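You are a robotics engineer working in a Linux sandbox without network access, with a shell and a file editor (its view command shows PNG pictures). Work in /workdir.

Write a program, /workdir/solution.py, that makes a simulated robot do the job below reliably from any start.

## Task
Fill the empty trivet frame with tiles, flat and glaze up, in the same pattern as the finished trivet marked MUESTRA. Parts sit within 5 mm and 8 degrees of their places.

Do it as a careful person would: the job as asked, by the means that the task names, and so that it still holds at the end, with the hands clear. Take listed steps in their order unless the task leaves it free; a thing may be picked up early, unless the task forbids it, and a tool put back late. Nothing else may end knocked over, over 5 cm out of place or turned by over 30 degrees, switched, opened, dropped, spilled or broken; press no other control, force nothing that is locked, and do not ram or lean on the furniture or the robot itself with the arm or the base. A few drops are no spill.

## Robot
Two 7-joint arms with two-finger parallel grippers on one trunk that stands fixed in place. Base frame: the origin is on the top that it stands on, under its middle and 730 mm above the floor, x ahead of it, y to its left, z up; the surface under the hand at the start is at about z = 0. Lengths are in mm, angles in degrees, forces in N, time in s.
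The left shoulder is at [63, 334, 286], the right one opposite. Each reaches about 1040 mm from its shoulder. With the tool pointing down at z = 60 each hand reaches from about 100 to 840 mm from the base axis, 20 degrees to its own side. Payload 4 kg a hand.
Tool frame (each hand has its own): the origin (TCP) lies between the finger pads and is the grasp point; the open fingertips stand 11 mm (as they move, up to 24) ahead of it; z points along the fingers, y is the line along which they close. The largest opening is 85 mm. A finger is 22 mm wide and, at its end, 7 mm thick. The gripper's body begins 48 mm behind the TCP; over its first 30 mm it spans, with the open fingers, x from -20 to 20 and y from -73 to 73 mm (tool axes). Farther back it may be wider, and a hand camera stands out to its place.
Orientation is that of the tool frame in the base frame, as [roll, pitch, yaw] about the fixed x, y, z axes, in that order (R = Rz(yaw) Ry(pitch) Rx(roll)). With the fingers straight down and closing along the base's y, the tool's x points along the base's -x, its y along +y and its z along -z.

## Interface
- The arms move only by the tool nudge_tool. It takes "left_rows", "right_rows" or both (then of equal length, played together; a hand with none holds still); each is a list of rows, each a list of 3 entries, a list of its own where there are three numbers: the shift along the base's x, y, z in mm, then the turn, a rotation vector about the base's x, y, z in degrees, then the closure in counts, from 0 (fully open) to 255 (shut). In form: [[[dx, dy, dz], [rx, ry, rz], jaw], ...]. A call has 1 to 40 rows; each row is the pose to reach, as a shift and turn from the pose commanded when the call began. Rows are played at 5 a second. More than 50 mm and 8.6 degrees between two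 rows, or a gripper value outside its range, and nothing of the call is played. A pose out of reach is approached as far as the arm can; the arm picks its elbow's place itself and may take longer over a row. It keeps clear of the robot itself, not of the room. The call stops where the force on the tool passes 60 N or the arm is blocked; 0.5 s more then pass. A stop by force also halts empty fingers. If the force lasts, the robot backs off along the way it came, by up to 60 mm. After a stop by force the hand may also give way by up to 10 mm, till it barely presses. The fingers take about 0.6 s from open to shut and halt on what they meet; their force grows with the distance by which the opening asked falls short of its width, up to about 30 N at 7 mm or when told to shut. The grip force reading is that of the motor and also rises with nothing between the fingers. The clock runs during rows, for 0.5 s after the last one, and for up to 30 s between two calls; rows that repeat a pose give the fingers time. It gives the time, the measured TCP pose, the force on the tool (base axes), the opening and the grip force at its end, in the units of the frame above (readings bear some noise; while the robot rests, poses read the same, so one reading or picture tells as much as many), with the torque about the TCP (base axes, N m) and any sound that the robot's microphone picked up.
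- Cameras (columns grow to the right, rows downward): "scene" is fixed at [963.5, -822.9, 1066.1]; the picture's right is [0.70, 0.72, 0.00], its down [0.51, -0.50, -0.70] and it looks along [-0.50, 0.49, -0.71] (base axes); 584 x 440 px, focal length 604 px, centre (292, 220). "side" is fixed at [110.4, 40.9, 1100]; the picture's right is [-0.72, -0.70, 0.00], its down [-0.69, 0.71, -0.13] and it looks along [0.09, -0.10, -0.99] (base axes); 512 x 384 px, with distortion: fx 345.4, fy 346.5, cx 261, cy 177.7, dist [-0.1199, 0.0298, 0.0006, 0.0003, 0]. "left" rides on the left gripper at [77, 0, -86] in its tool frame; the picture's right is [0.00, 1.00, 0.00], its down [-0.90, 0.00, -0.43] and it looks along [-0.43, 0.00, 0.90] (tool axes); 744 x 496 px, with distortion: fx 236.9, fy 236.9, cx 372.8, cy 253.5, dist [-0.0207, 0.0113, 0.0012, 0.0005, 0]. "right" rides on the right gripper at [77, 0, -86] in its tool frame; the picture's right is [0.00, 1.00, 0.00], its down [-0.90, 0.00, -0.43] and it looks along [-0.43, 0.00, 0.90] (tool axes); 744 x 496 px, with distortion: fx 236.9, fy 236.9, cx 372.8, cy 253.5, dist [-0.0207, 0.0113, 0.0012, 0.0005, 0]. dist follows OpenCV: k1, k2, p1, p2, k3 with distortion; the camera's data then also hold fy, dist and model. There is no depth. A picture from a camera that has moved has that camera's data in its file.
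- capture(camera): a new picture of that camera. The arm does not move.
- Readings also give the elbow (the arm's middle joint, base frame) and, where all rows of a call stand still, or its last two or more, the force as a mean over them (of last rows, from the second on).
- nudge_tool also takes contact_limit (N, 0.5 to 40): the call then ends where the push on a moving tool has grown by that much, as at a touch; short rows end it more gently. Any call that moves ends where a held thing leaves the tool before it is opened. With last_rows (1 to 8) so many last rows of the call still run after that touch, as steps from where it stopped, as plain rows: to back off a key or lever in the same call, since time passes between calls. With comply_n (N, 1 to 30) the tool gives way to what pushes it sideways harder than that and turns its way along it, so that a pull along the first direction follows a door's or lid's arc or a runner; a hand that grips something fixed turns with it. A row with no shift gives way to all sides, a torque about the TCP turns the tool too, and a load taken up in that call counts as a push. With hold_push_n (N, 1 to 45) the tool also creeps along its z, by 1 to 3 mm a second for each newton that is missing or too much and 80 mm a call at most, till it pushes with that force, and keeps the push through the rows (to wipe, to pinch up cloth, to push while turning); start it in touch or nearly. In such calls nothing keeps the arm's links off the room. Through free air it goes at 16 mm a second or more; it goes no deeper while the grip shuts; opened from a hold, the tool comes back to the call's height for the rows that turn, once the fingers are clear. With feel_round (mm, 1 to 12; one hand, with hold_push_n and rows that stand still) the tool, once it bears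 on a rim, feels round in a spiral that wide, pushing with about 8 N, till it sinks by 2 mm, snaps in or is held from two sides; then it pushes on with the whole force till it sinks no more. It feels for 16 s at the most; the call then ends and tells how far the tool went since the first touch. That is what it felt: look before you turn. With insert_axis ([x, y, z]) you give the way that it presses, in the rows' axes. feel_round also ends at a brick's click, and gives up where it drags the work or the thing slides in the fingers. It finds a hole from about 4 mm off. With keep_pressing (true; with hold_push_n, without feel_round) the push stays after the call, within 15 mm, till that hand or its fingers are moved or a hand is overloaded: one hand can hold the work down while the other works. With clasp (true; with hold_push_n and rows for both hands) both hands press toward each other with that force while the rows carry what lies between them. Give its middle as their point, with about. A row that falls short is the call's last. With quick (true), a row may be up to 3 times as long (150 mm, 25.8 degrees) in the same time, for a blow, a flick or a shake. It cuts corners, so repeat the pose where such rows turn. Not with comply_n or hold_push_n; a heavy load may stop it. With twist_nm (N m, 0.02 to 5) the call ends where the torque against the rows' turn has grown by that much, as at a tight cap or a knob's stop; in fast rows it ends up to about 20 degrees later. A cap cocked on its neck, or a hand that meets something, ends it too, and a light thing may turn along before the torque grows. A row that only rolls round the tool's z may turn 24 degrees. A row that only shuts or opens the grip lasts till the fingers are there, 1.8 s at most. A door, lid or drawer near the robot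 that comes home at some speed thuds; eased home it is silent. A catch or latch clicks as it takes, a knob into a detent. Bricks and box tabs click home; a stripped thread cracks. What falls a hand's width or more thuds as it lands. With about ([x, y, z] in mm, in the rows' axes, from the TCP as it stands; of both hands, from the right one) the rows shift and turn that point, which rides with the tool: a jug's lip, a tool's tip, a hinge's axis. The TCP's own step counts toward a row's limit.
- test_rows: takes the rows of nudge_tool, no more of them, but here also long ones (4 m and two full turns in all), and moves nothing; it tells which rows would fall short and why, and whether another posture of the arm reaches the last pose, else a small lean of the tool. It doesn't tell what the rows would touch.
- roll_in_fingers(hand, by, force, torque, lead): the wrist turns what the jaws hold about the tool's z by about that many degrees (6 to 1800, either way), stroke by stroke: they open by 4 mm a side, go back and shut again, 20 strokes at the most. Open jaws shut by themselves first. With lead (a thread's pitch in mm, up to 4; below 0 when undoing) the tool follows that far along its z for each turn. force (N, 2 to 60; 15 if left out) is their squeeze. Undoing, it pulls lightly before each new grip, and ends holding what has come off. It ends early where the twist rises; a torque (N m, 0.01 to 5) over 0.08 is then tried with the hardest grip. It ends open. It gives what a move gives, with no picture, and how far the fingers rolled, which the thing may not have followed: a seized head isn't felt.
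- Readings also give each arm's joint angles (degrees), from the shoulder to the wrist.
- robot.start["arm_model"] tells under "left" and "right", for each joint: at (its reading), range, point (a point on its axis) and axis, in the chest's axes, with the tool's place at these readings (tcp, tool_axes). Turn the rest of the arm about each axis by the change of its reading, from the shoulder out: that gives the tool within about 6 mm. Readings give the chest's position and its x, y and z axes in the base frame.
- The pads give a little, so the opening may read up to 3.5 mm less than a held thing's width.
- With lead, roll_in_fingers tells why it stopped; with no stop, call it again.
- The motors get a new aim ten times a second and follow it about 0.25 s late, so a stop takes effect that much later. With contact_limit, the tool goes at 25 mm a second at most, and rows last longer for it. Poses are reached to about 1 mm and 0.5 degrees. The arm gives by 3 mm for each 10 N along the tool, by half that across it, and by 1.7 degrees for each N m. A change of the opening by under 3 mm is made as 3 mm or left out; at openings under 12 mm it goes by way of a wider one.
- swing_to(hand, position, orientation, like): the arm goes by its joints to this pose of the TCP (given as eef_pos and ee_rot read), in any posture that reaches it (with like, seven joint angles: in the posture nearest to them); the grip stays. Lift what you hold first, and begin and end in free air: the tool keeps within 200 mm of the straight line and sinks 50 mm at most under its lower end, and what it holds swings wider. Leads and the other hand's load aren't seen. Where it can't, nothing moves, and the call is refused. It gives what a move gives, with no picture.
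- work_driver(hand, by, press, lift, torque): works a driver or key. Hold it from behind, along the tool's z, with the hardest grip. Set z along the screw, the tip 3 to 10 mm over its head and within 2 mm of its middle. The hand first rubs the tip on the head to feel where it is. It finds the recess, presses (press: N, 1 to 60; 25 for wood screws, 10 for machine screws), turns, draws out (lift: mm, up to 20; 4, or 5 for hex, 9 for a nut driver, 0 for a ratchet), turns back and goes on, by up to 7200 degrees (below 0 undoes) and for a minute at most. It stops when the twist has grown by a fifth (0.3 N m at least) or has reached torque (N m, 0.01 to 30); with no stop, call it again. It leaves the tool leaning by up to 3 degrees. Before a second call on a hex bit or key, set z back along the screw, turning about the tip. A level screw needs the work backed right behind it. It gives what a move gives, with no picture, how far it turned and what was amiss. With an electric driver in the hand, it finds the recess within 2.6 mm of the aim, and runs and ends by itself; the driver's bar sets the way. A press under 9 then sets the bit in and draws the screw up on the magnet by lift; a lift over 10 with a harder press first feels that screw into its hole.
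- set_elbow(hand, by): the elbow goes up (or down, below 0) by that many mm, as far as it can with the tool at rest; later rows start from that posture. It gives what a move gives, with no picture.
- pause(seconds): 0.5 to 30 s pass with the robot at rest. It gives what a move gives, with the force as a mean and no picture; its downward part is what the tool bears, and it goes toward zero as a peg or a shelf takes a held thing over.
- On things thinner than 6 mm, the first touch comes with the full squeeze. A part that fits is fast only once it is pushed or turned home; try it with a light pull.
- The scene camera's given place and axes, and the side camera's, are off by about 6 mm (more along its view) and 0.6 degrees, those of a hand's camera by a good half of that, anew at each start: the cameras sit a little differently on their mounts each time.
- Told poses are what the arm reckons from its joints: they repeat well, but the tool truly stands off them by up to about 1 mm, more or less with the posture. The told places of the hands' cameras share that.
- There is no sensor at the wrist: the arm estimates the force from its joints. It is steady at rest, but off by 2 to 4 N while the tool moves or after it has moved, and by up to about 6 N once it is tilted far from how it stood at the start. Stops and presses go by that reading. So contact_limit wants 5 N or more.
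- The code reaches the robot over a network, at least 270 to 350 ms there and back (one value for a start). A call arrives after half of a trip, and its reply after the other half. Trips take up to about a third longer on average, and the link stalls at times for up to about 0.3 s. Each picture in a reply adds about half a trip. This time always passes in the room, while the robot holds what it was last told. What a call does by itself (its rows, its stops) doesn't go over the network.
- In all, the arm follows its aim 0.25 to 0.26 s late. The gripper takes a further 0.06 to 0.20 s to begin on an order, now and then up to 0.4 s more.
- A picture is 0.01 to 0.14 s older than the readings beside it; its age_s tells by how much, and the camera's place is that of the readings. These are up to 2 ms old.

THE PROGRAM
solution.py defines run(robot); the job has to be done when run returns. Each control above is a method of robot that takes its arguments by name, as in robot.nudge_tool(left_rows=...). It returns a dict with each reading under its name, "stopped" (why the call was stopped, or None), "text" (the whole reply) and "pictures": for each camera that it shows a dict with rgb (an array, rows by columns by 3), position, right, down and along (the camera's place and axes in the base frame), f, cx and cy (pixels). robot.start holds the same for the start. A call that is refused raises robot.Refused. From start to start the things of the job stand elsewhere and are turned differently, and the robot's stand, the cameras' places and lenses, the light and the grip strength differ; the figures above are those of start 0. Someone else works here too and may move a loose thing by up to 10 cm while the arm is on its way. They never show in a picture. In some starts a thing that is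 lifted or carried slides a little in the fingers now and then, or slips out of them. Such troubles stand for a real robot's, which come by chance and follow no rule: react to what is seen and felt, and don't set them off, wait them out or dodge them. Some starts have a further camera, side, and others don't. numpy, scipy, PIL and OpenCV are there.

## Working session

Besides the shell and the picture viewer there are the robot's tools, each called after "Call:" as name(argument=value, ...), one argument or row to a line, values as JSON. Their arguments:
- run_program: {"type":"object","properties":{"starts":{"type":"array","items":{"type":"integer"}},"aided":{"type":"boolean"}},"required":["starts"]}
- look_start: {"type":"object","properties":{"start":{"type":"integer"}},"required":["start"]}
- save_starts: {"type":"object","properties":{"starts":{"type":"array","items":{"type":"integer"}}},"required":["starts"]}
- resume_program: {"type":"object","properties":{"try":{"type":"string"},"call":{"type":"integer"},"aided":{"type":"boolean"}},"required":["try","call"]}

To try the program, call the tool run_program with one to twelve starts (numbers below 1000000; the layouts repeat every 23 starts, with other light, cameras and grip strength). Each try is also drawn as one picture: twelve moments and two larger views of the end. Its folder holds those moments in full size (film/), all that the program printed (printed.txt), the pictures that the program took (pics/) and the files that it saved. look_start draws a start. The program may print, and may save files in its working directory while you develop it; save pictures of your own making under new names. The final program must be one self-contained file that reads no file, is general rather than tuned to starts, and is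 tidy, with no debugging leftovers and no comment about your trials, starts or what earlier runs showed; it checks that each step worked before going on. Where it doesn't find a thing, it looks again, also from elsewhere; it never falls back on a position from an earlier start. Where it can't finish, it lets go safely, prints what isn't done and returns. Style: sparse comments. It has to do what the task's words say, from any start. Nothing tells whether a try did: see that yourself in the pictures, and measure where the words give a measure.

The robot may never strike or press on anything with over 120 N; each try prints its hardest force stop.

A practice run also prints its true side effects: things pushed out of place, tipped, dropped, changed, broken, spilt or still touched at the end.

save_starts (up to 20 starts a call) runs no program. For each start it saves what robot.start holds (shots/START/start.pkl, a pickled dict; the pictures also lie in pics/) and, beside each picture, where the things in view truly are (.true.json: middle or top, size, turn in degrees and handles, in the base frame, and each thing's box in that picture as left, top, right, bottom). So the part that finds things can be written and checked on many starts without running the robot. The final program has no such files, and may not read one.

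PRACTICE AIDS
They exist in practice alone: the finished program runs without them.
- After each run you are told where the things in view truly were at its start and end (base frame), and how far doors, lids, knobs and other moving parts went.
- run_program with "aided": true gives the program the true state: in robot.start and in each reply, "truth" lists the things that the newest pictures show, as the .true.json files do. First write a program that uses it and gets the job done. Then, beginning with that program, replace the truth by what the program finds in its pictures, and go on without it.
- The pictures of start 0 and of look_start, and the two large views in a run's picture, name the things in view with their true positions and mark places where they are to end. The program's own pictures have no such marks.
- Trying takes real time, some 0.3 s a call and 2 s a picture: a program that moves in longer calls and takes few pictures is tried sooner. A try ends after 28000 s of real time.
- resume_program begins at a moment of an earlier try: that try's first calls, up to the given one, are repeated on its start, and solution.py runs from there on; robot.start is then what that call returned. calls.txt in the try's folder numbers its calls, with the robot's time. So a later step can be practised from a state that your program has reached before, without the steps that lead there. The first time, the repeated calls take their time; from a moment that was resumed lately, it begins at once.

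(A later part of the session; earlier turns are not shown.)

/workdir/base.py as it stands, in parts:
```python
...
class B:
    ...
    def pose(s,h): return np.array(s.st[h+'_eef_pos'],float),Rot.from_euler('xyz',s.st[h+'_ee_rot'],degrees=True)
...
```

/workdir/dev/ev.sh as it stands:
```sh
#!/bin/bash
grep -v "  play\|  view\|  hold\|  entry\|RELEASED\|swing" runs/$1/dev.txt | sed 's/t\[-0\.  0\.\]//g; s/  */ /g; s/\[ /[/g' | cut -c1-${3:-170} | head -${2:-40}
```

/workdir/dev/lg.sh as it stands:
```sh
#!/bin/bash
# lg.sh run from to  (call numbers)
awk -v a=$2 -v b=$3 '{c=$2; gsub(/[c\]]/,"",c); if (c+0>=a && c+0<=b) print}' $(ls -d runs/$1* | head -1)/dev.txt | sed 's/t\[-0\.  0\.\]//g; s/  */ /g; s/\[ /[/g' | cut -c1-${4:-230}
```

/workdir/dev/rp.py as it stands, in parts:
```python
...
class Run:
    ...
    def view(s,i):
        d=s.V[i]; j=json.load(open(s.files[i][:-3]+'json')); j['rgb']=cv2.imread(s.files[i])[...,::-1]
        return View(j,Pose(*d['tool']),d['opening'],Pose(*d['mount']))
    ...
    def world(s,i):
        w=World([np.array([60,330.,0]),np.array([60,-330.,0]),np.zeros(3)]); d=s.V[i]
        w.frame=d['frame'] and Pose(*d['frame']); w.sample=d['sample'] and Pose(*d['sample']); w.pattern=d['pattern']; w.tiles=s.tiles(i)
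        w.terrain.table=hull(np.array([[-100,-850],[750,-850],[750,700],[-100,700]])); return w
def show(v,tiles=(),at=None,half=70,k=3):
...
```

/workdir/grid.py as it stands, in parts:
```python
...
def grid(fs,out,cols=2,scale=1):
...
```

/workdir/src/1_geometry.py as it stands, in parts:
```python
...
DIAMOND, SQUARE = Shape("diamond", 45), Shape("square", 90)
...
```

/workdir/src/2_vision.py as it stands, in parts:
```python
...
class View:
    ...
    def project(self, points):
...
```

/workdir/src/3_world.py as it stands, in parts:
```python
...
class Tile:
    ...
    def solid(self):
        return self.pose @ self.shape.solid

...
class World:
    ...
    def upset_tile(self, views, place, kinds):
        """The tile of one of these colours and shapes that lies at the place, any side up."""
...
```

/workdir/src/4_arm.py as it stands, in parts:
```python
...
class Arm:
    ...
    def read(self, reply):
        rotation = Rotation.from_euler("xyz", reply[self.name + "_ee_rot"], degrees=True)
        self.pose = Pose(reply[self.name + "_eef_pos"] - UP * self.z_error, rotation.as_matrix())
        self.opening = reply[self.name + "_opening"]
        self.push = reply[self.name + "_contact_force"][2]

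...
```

Call:
resume_program(
  try="011_start7",
  call=430,
)

```text
start 7: the program ran to its end; ended at 1499 s after 382 calls; force stops 0; side effects: none; picture: runs/014_start7/film.png
truly, at the start (base frame, mm): empty trivet frame middle [231.0, -190.0, 9.0], turned -80.0 degrees; green diamond tile middle [170.0, 14.0, 13.0], turned 98.0 degrees; yellow diamond tile middle [351.0, -387.0, 15.0], turned -89.0 degrees; green diamond tile middle [432.0, -333.0, 15.0], turned 178.0 degrees; yellow diamond tile middle [351.0, -3.0, 15.0], turned -95.0 degrees; green diamond tile middle [363.0, 159.0, 15.0], turned 78.0 degrees; yellow diamond tile middle [190.0, -572.0, 15.0], turned 142.0 degrees; green diamond tile middle [304.0, -464.0, 15.0], turned 8.0 degrees; yellow diamond tile middle [248.0, 15.0, 15.0], turned 21.0 degrees; blue square tile middle [254.0, 107.0, 15.0], turned -43.0 degrees; blue square tile middle [437.0, 102.0, 15.0], turned -15.0 degrees; blue square tile middle [122.0, -477.0, 7.0], turned 150.0 degrees; blue square tile middle [334.0, -591.0, 14.0], turned -142.0 degrees; cut tile board middle [315.0, -455.0, 4.0], turned -90.0 degrees; black diamond tile middle [279.0, -387.0, 15.0], turned -96.0 degrees; black diamond tile middle [423.0, -3.0, 15.0], turned -97.0 degrees
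truly, at the end (base frame, mm): empty trivet frame middle [233.0, -202.0, 9.0], turned -77.0 degrees; green diamond tile middle [209.0, -168.0, 17.0], turned 126.0 degrees; yellow diamond tile middle [272.0, -208.0, 17.0], turned -10.0 degrees; yellow diamond tile middle [226.0, -240.0, 17.0], turned -100.0 degrees; green diamond tile middle [199.0, -226.0, 17.0], turned 36.0 degrees; yellow diamond tile middle [239.0, -161.0, 17.0], turned -99.0 degrees; yellow diamond tile middle [215.0, -38.0, 15.0], turned 18.0 degrees; blue square tile middle [169.0, -162.0, 17.0], turned -77.0 degrees; blue square tile middle [192.0, -266.0, 17.0], turned -77.0 degrees; blue square tile middle [273.0, -137.0, 17.0], turned -77.0 degrees; blue square tile middle [297.0, -241.0, 17.0], turned 13.0 degrees; cut tile board middle [315.0, -455.0, 4.0], turned -90.0 degrees; black diamond tile middle [279.0, -387.0, 15.0], turned -96.0 degrees; orange t-shirt middle [427.0, 358.0, 37.0], its own corners (two of the hem, then the upper outer ends) [[359.0, 356.0, 8.0], [415.0, 360.0, 8.0], [459.0, 263.0, 7.0], [372.0, 435.0, 7.0]], the middle of its top edge [530.0, 347.0, 8.0], 21% lying open; small wash basket middle [430.0, 348.0, 33.0], turned -90.0 degrees
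Trying again: the fingers did not close on the tile's flanks
Not done: 1 of the 12 places lack a seated tile.
t [1498.8, 379] cpu 65 worst [2.9 0.7]
```

```bash
cd /workdir && dev/ev.sh 014_start7 16 190;  dev/lg.sh 014 18 60 150 | head -60
```

```text
[759 c19] SURVEY ['a yellow diamond'] bgybgybgybgy [487. -184.9 0. ] y-3.8 
[781 c27] UPSET [208.7 -90.2 17. ] ('yellow', array([205.9, -90.2, 15.2]), array([0.1, -0.9, -0.4]), array([0.9, -0. , 0.3]))
[822 c46] SURVEY ['a yellow diamond'] bgybgybgybgy [488.2 -184.5 0. ] y-3.9 
[842 c54] UPSET [210.7 -89.9 17. ] ('yellow', array([206.6, -90.4, 15. ]), array([0.1, -0.9, -0.4]), array([-1. , 0. , -0.3]))
[842 c55] TAKE right yellow [207.4 -96.8 12.2] y178.8 t[-65.9 -7.6] [-90. 78.2 85.2 10. 0. 144. -12. ] slot None cost 78.2
[856 c60] SETBACK take the fingers did not close on the tile's flanks
[896 c77] UPSET [183.1 -111.5 17. ] None
[944 c96] SURVEY ['a yellow diamond'] bgybgybgybgy [487.1 -184.6 0. ] y-3.8 
[985 c114] SURVEY ['a yellow diamond'] bgybgybgybgy [487. -184.5 0. ] y-3.8 
[1007 c122] UPSET [197.7 -105.4 17. ] ('yellow', array([185.4, -111.9, 12.7]), array([0.3, -0.9, 0.3]), array([0.9, 0.2, -0.4]))
[1007 c123] TAKE right yellow [187.3 -118.4 14.6] y9.8 t[71.1 21.7] [112.5 14. 34. 7. 8. 90. 90. ] slot None cost 20.3
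[1056 c148] UPSET [225.2 -53. 17. ] ('yellow', array([224.8, -53.4, 14.7]), array([0.2, -0.2, -1. ]), array([0.9, 0.3, 0.1]))
[1056 c149] TAKE right yellow [225.9 -54.6 7.9] y20.5 t[-9.9 -9.6] [157.5 29.9 43.9 5. 0. 180. -12. ] slot None cost 43.2
[1098 c171] UPSET [213.5 -44.1 17. ] ('yellow', array([211.7, -45.3, 16.3]), array([0.1, -0.2, -1. ]), array([-0.9, -0.4, -0.1]))
[1098 c172] TAKE right yellow [212.6 -46.6 9.4] y-159.2 t[-10. -7.5] [-22.5 29.9 43.9 5. 0. 168. -12. ] slot None cost 43.9
[1139 c195] UPSET [212.1 -29.2 17. ] ('yellow', array([209.1, -30.3, 15.2]), array([0.2, -0.1, -1. ]), array([-0.9, -0.4, -0.1]))
[759 c18] play l 7 [235. 575. 260.] e [1.1 -0.3 0.5] [-0.2 0.1 0. ] F -0.6 op 85.2 J3/7 [11.4, 55.2] 
[759 c19] view 7 frame False n 14 seated 11 clay[208.7 -90.2]
[759 c19] view 7 frame False n 12 seated 11 clay[208.7 -90.2] +black[423.2 -3.5 23.9] y-96.5 t[-1.2 -7.2]
[759 c19] view 7 frame [230.3 -190. 0. ] y9.3 n 13 seated 11 clay[208.7 -90.2] +black[278.1 -388. 22. ] y-96.1 
[759 c19] view 7 frame False n 13 seated 11 clay[208.7 -90.2]
[759 c19] view 7 frame False n 13 seated 11 clay[208.7 -90.2]
[759 c19] view 7 frame False n 13 seated 11 clay[208.7 -90.2]
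[759 c19] view 7 frame False n 13 seated 11 clay[208.7 -90.2]
[759 c19] view 7 frame False n 13 seated 11 clay[208.7 -90.2]
[759 c19] view 7 frame False n 13 seated 11 clay[208.7 -90.2]
[759 c19] SURVEY ['a yellow diamond'] bgybgybgybgy [487. -184.9 0. ] y-3.8 
[765 c20] swing [-42.0, 1.4, 13.5, 112.5, -0.4, 66.0, 0.5] None
[769 c21] play r 16 [218. -102. 100.] e [-0.4 0.1 0.3] [-0.1 0.1 -0. ] F 0.3 op 85.2 J3/7 [-32.4, -131.1] 
[769 c22] view 8 frame [230.2 -190.4 0. ] y9.5 n 13 seated 11 clay[210.2 -90.1]
[774 c23] play r 20 [201. -91.1 100. ] e [0.2 0.1 0. ] [-0. 0. 0.2] F 1.4 op 85.2 J3/7 [-73.8, -15.1] 
[777 c24] play r 8 [194. -87.1 100. ] e [0.2 -0.4 0.4] [0.3 0.3 -0.1] F 0.5 op 85.2 J3/7 [-86.3, 35.4] 
[777 c25] view 9 frame [231.4 -191.1 0. ] y9.6 n 13 seated 11 clay[207.9 -91. ]
[781 c26] play r 14 [216.6 -77.4 100. ] e [1.2 -0.4 0.6] [-0. 0.1 -0.3] F -1.2 op 85.2 J3/7 [-62.2, -50.3] 
[781 c27] view 10 frame [230. -191.2 0. ] y9.3 n 13 seated 11 clay[203.6 -86.3]
[781 c27] UPSET [208.7 -90.2 17. ] ('yellow', array([205.9, -90.2, 15.2]), array([0.1, -0.9, -0.4]), array([0.9, -0. , 0.3]))
[786 c28] play r 7 [216.6 -77.4 220. ] e [0.5 0.2 0.1] [0.1 0. -0.1] F 0.2 op 85.2 J3/7 [-84.2, -33.2] 
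[791 c29] swing [-59.3, 1.7, -4.3, 112.1, 0.2, 66.1, 0.0] None
[795 c30] play r 15 [530. -130. 260.] e [0.5 1.1 -0.6] [-0.2 -0.1 -0.1] F -0.6 op 85.2 J3/7 [-16.1, -80.0] 
[795 c31] view 11 frame False n 13 seated 11
[797 c32] play r 5 [340. -130. 260.] e [-0.1 0. 0.1] [0. -0.5 -0.1] F 0.9 op 85.2 J3/7 [-19.4, -89.4] 
[797 c33] view 12 frame [231.6 -189.7 0. ] y9.5 n 13 seated 11 clay[210.7 -89.9]
[801 c34] play r 9 [500. -420. 260.] e [0.6 1.1 0.4] [0.1 -0.2 -0.1] F -0.5 op 85.2 J3/7 [-7.7, -41.3] 
[801 c35] view 13 frame False n 13 seated 11 clay[210.7 -89.9]
[805 c36] play r 7 [285. -575. 260.] e [0.5 0.3 -0.3] [0.1 -0.2 -0.1] F 3.1 op 85.2 J3/7 [3.2, -1.8] 
[805 c37] view 14 frame False n 13 seated 11 clay[210.7 -89.9]
[807 c38] swing [-48.9, 1.4, 6.9, 112.5, -0.5, 65.9, 1.0] None
[811 c39] play l 15 [530. 130. 260.] e [-0.2 0.3 0.1] [0.2 -0.3 -0. ] F -0.5 op 85.2 J3/7 [-5.5, -75.4] 
[811 c40] view 15 frame False n 13 seated 11 clay[210.7 -89.9]
[814 c41] play l 5 [340. 130. 260.] e [0.6 -0.3 0.1] [0.1 -0.1 -0.1] F -0.4 op 85.2 J3/7 [-11.2, -87.4] 
[814 c42] view 16 frame False n 13 seated 11 clay[210.7 -89.9]
[818 c43] play l 9 [500. 420. 260.] e [-0.3 -0.6 1.1] [0. -0.1 -0.1] F -0.7 op 85.2 J3/7 [3.2, -37.1] 
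[818 c44] view 17 frame False n 13 seated 11 clay[210.7 -89.9]
[822 c45] play l 7 [285. 575. 260.] e [0.4 -0.1 0.1] [0. -0.1 -0.1] F -0.9 op 85.2 J3/7 [13.7, -0.2] 
[822 c46] view 18 frame False n 13 seated 11 clay[210.7 -89.9]
[822 c46] view 18 frame False n 12 seated 11 clay[210.7 -89.9] +black[423.2 -4.2 23.8] y-98.3 t[1.3 -7. ]
[822 c46] view 18 frame [231.7 -189.7 0. ] y9.6 n 13 seated 11 clay[210.7 -89.9] +black[279.2 -387.3 22. ] y-96.2 
[822 c46] view 18 frame False n 13 seated 11 clay[210.7 -89.9]
[822 c46] view 18 frame False n 13 seated 11 clay[210.7 -89.9]
[822 c46] view 18 frame False n 13 seated 11 clay[210.7 -89.9]
[822 c46] view 18 frame False n 13 seated 11 clay[210.7 -89.9]
[822 c46] view 18 frame False n 13 seated 11 clay[210.7 -89.9]
[822 c46] view 18 frame False n 13 seated 11 clay[210.7 -89.9]
[822 c46] SURVEY ['a yellow diamond'] bgybgybgybgy [488.2 -184.5 0. ] y-3.9 
[825 c47] swing [-38.9, 1.2, 17.0, 112.7, -0.5, 66.1, 1.3] None
[829 c48] play r 16 [219.9 -101.7 100. ] e [-0.3 -0.7 -0.4] [0.1 0.1 0. ] F -0.6 op 85.2 J3/7 [-31.3, -130.0] 
[829 c49] view 19 frame [230. -189.9 0. ] y9.5 n 13 seated 11 clay[210.5 -89.9]
[835 c50] play r 20 [203. -90.8 100. ] e [0.7 -0. -0.3] [-0.2 -0.1 0.3] F 2.3 op 85.2 J3/7 [-73.3, -14.5] 
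[837 c51] play r 8 [196. -86.7 100. ] e [0.3 -0.9 0.2] [0.2 0.1 0. ] F 2.5 op 85.2 J3/7 [-85.9, 35.7] 
[837 c52] view 20 frame [230.8 -191. 0. ] y9.7 n 13 seated 11 clay[207.9 -91.3]
[842 c53] play r 14 [218.7 -77.2 100. ] e [-0.1 -0. 0.4] [-0.1 -0. -0.1] F 1.0 op 85.2 J3/7 [-60.8, -49.3] 
[842 c54] view 21 frame [230. -190.5 0. ] y9.5 n 13 seated 11 clay[203.4 -85.8]
[842 c54] UPSET [210.7 -89.9 17. ] ('yellow', array([206.6, -90.4, 15. ]), array([0.1, -0.9, -0.4]), array([-1. , 0. , -0.3]))
[842 c55] TAKE right yellow [207.4 -96.8 12.2] y178.8 t[-65.9 -7.6] [-90. 78.2 85.2 10. 0. 144. -12. ] slot None cost 78.2
[848 c56] play r 5 [199.7 -80.1 90. ] e [-0.4 -0.3 0.4] [0. 0.1 0.3] F 1.2 op 85.2 J3/7 [-53.3, -42.5] 
[851 c57] play r 13 [205.2 -81.3 28. ] e [-0.5 -0.5 -0.3] [0.2 0.1 0.2] F 2.5 op 85.2 J3/7 [-48.3, -46.6] 
```

```bash
cd /workdir && cat >> dev/rp.py <<'E'
def wire(v,t,half=70,k=3):
    im=show(v,(),None); im=cv2.resize(im,None,fx=k,fy=k,interpolation=cv2.INTER_CUBIC)
    px=np.int32(((v.project(t.solid)+.5)*k-.5)*16)
    for idx,c in (([4,5,6,7],(255,255,255)),([0,4],(255,255,255)),([1,5],(255,255,255)),([2,6],(255,255,255)),([3,7],(255,255,255)),([0,1,2,3],(255,0,0))): cv2.polylines(im,[px[idx]],True,c,1,cv2.LINE_AA,4)
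    return cv2.getRectSubPix(im,(2*half*k,2*half*k),tuple(float(x) for x in (v.project(t.solid.mean(0))*k).round()+.5))
E
cat > /tmp/a.py <<'E'
exec(open('dev/rp.py').read())
r=Run('014_start7'); ims=[]
for call,p in ((27,[208.7,-90,17]),(77,[183,-111,17]),(148,[225,-53,17]),(171,[213,-44,17])):
    i=[k for k,d in enumerate(r.V) if d['call']==call][0]; w=r.world(i+1); vs=[r.view(k) for k in (i-2,i-1,i)]
    _f=fit_solid
    def fit_solid(*a,_f=_f):
        o=_f(*a); print(o[1:]); return o[0],o[1],1
    t0=time.time(); t=w.upset_tile(vs,np.array(p),[('yellow',DIAMOND)]); fit_solid=_f
    print(time.time()-t0,t.solid.mean(0),t.pose.R[:,2],t.solid[:,2].min())
    ims+=[wire(v,t,80,3) for v in vs]
grid(ims,'v/a.png',3,.9)
E
python3 /tmp/a.py; dev/lg.sh 014 123 140 150
```

```text
(np.float64(0.05886089903853902), np.float64(0.5503265159816276))
3.1416268348693848 [205.4 -90.2  15.2] [ 0.1 -0.9 -0.4] -1.4638941355205688
(np.float64(0.033577463491619164), np.float64(0.3868220484146454))
2.470034122467041 [ 186.1 -110.8   12.9] [ 0.3 -0.9  0.2] -5.197126325900543
(np.float64(0.06857227381265611), np.float64(0.5794671556645911))
2.2818925380706787 [225.1 -53.4  14.8] [ 0.1 -0.1 -1. ] 4.970943758298979
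(np.float64(0.07048346412370723), np.float64(0.5966163474789205))
2.439044952392578 [210.7 -46.   15.9] [ 0.2 -0.2 -1. ] 5.25053054172246
[1007 c123] TAKE right yellow [187.3 -118.4 14.6] y9.8 t[71.1 21.7] [112.5 14. 34. 7. 8. 90. 90. ] slot None cost 20.3
[1015 c124] play r 18 [182.1 -96.3 90. ] e [0.5 -0.2 -0.5] [-0.1 0.1 0.2] F 1.5 op 34.0 J3/7 [-88.8, 54.6] 
[1018 c125] play r 10 [184.2 -103.3 43.4] e [0.7 0.4 -0.2] [-0.1 0. -0. ] F 0.1 op 34.0 J3/7 [-83.2, 51.6] 
[1019 c126] play r 2 [183.5 -103.6 43.6] e [0.1 0.8 -0.6] [-0.1 0. 0.1] F 0.2 op 34.0 J3/7 [-83.2, 51.4] 
[1020 c127] play r 2 [184.1 -104.1 44. ] e [0.4 -0.1 0.3] [-0.1 0. -0. ] F 0.1 op 34.0 J3/7 [-83.4, 51.6] 
[1022 c128] play r 2 [184.1 -104.1 44. ] e [0.2 0.9 0.6] [0.1 0.2 -0. ] F 1.2 op 14.8 J3/7 [-83.5, 51.6] 
[1023 c129] play r 3 [184.1 -104.1 81.7] e [0.6 0.2 0.3] [-0.1 0. -0. ] F 0.0 op 14.8 J3/7 [-87.7, 54.2] 
[1023 c130] hold [-2.35, -8.38, 33.03] y179.8 t[-89.9 0.3] 16 0.12 1.29
[1023 c130] hold free [9.01, -8.74, 30.87] y-173.8 t[-82.1 2.1] 19 0.79 0.59
[1023 c130] view 47 frame [233.1 -202.3 0. ] y13.2 n 13 seated 11
[1025 c132] play r 1 [184.1 -104.1 91. ] e [0.5 -0. 0.6] [-0.1 0. -0. ] F -0.1 op 14.8 J3/7 [-89.4, 54.4] 
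[1027 c133] play r 5 [218.7 -9.3 80.8] e [0.1 0.2 0.1] [-0.1 -0.2 -0.1] F 3.1 op 14.8 J3/7 [-65.6, 62.0] 
[1027 c134] hold [14.53, -9.03, 30.87] y-171.3 t[-82.1 -1.5] 26 0.81 0.47
[1027 c134] hold free [13.71, -8.97, 30.72] y-171.8 t[-81. 0.2] 25 0.96 0.08
[1027 c134] view 48 frame False n 13 seated 11
[1030 c135] play r 9 [218.7 -9.3 55.9] e [0.1 0. -0. ] [0. -0.1 -0.1] F 0.6 op 14.8 J3/7 [-64.2, 61.7] 
[1032 c136] play r 2 [218.7 -9.3 55.9] e [0.3 0.1 0.3] [0.1 -0.1 -0.1] F 1.0 op 19.2 J3/7 [-64.2, 61.7] 
[1033 c137] play r 3 [218.1 14.8 87.8] e [0.2 -0.1 0.6] [0.1 -0.1 -0.1] F 1.8 op 19.2 J3/7 [-63.9, 64.8] 
[1034 c138] play r 1 [218.1 14.8 100. ] e [-0.2 0.6 -0.3] [0.1 -0.1 -0.1] F 1.6 op 19.2 J3/7 [-62.3, 66.3] 
[1036 c139] play r 6 [224.7 -40.6 100. ] e [0.6 0.5 0.2] [0.2 0.2 -0.2] F 0.2 op 85.2 J3/7 [-75.7, 42.8] 
[1036 c140] view 49 frame [232.7 -202.7 0. ] y13.2 n 13 seated 11 clay[225.2 -53. ]
[1036 c140] RELEASED 0:[-0. -0.5]-0.3 1:[0. 0.2]+0.5 2:[0.1 0.9]+0.4 3:[-0.7 -0.6]-0.1 4:[-0.6 -0.2]-0.7 6:[-0.6 -0.9]+0.2 7:[-0.5 0. ]-0.2 8:[-1.3 0.
```

View /workdir/v/a.png

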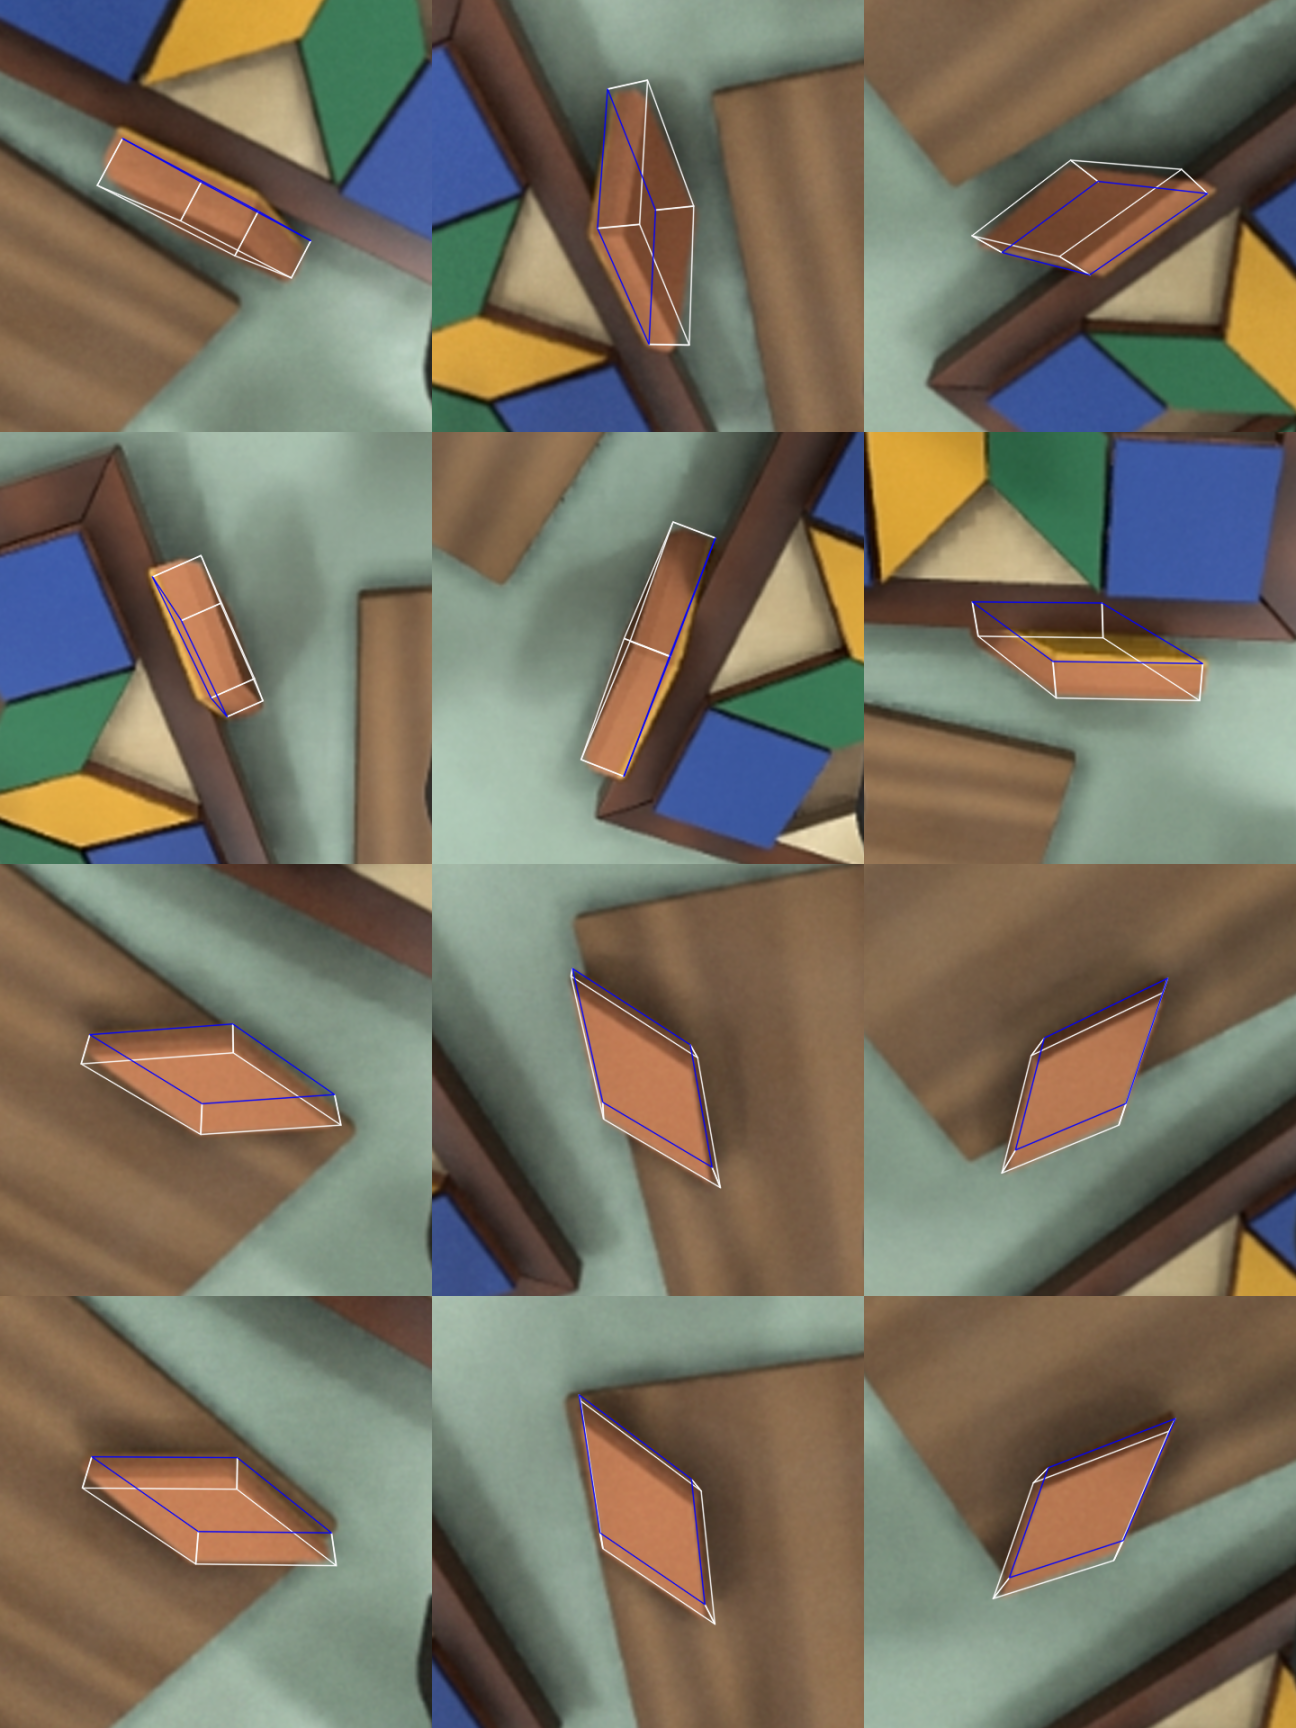

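```bash
cd /workdir && ls && wc -l src/* && cat build.sh && ls dev runs
```

```text
__pycache__
base.py
build.sh
col.py
dev
grid.py
mont.py
pics
runs
shots
solution.py
src
start0
tr.py
v
  233 src/1_geometry.py
  374 src/2_vision.py
  322 src/3_world.py
  189 src/4_arm.py
  543 src/5_job.py
 1661 total
#!/bin/bash
# build.sh [dev [extra files]]
cd /workdir
python3 - "$@" <<'PY'
import sys,glob
parts=[open(f).read().rstrip()+"\n" for f in sorted(glob.glob('src/*.py'))]
if len(sys.argv)>1: parts+=[open(f).read() for f in ['dev/suffix.py']+sys.argv[2:]]
open('solution.py','w').write("\n\n".join(parts))
PY
python3 -m py_compile solution.py && wc -l solution.py
dev:
ba.py
bench.py
ed.py
ev.sh
lg.sh
mk.py
prof.py
rp.py
suffix.py
t1.py
t2.py
t3.py
t4.py
t5.py
t6.py
t7.py
tub.py

runs:
003_start0
004_start0
004_start23
005_start15
006_start23
007_start0
007_start15
007_start17
007_start6
008_start15
009_start15
010_start17
011_start1
011_start15
011_start17
011_start2
011_start4
011_start7
012_start15
013_start7
014_start7
```

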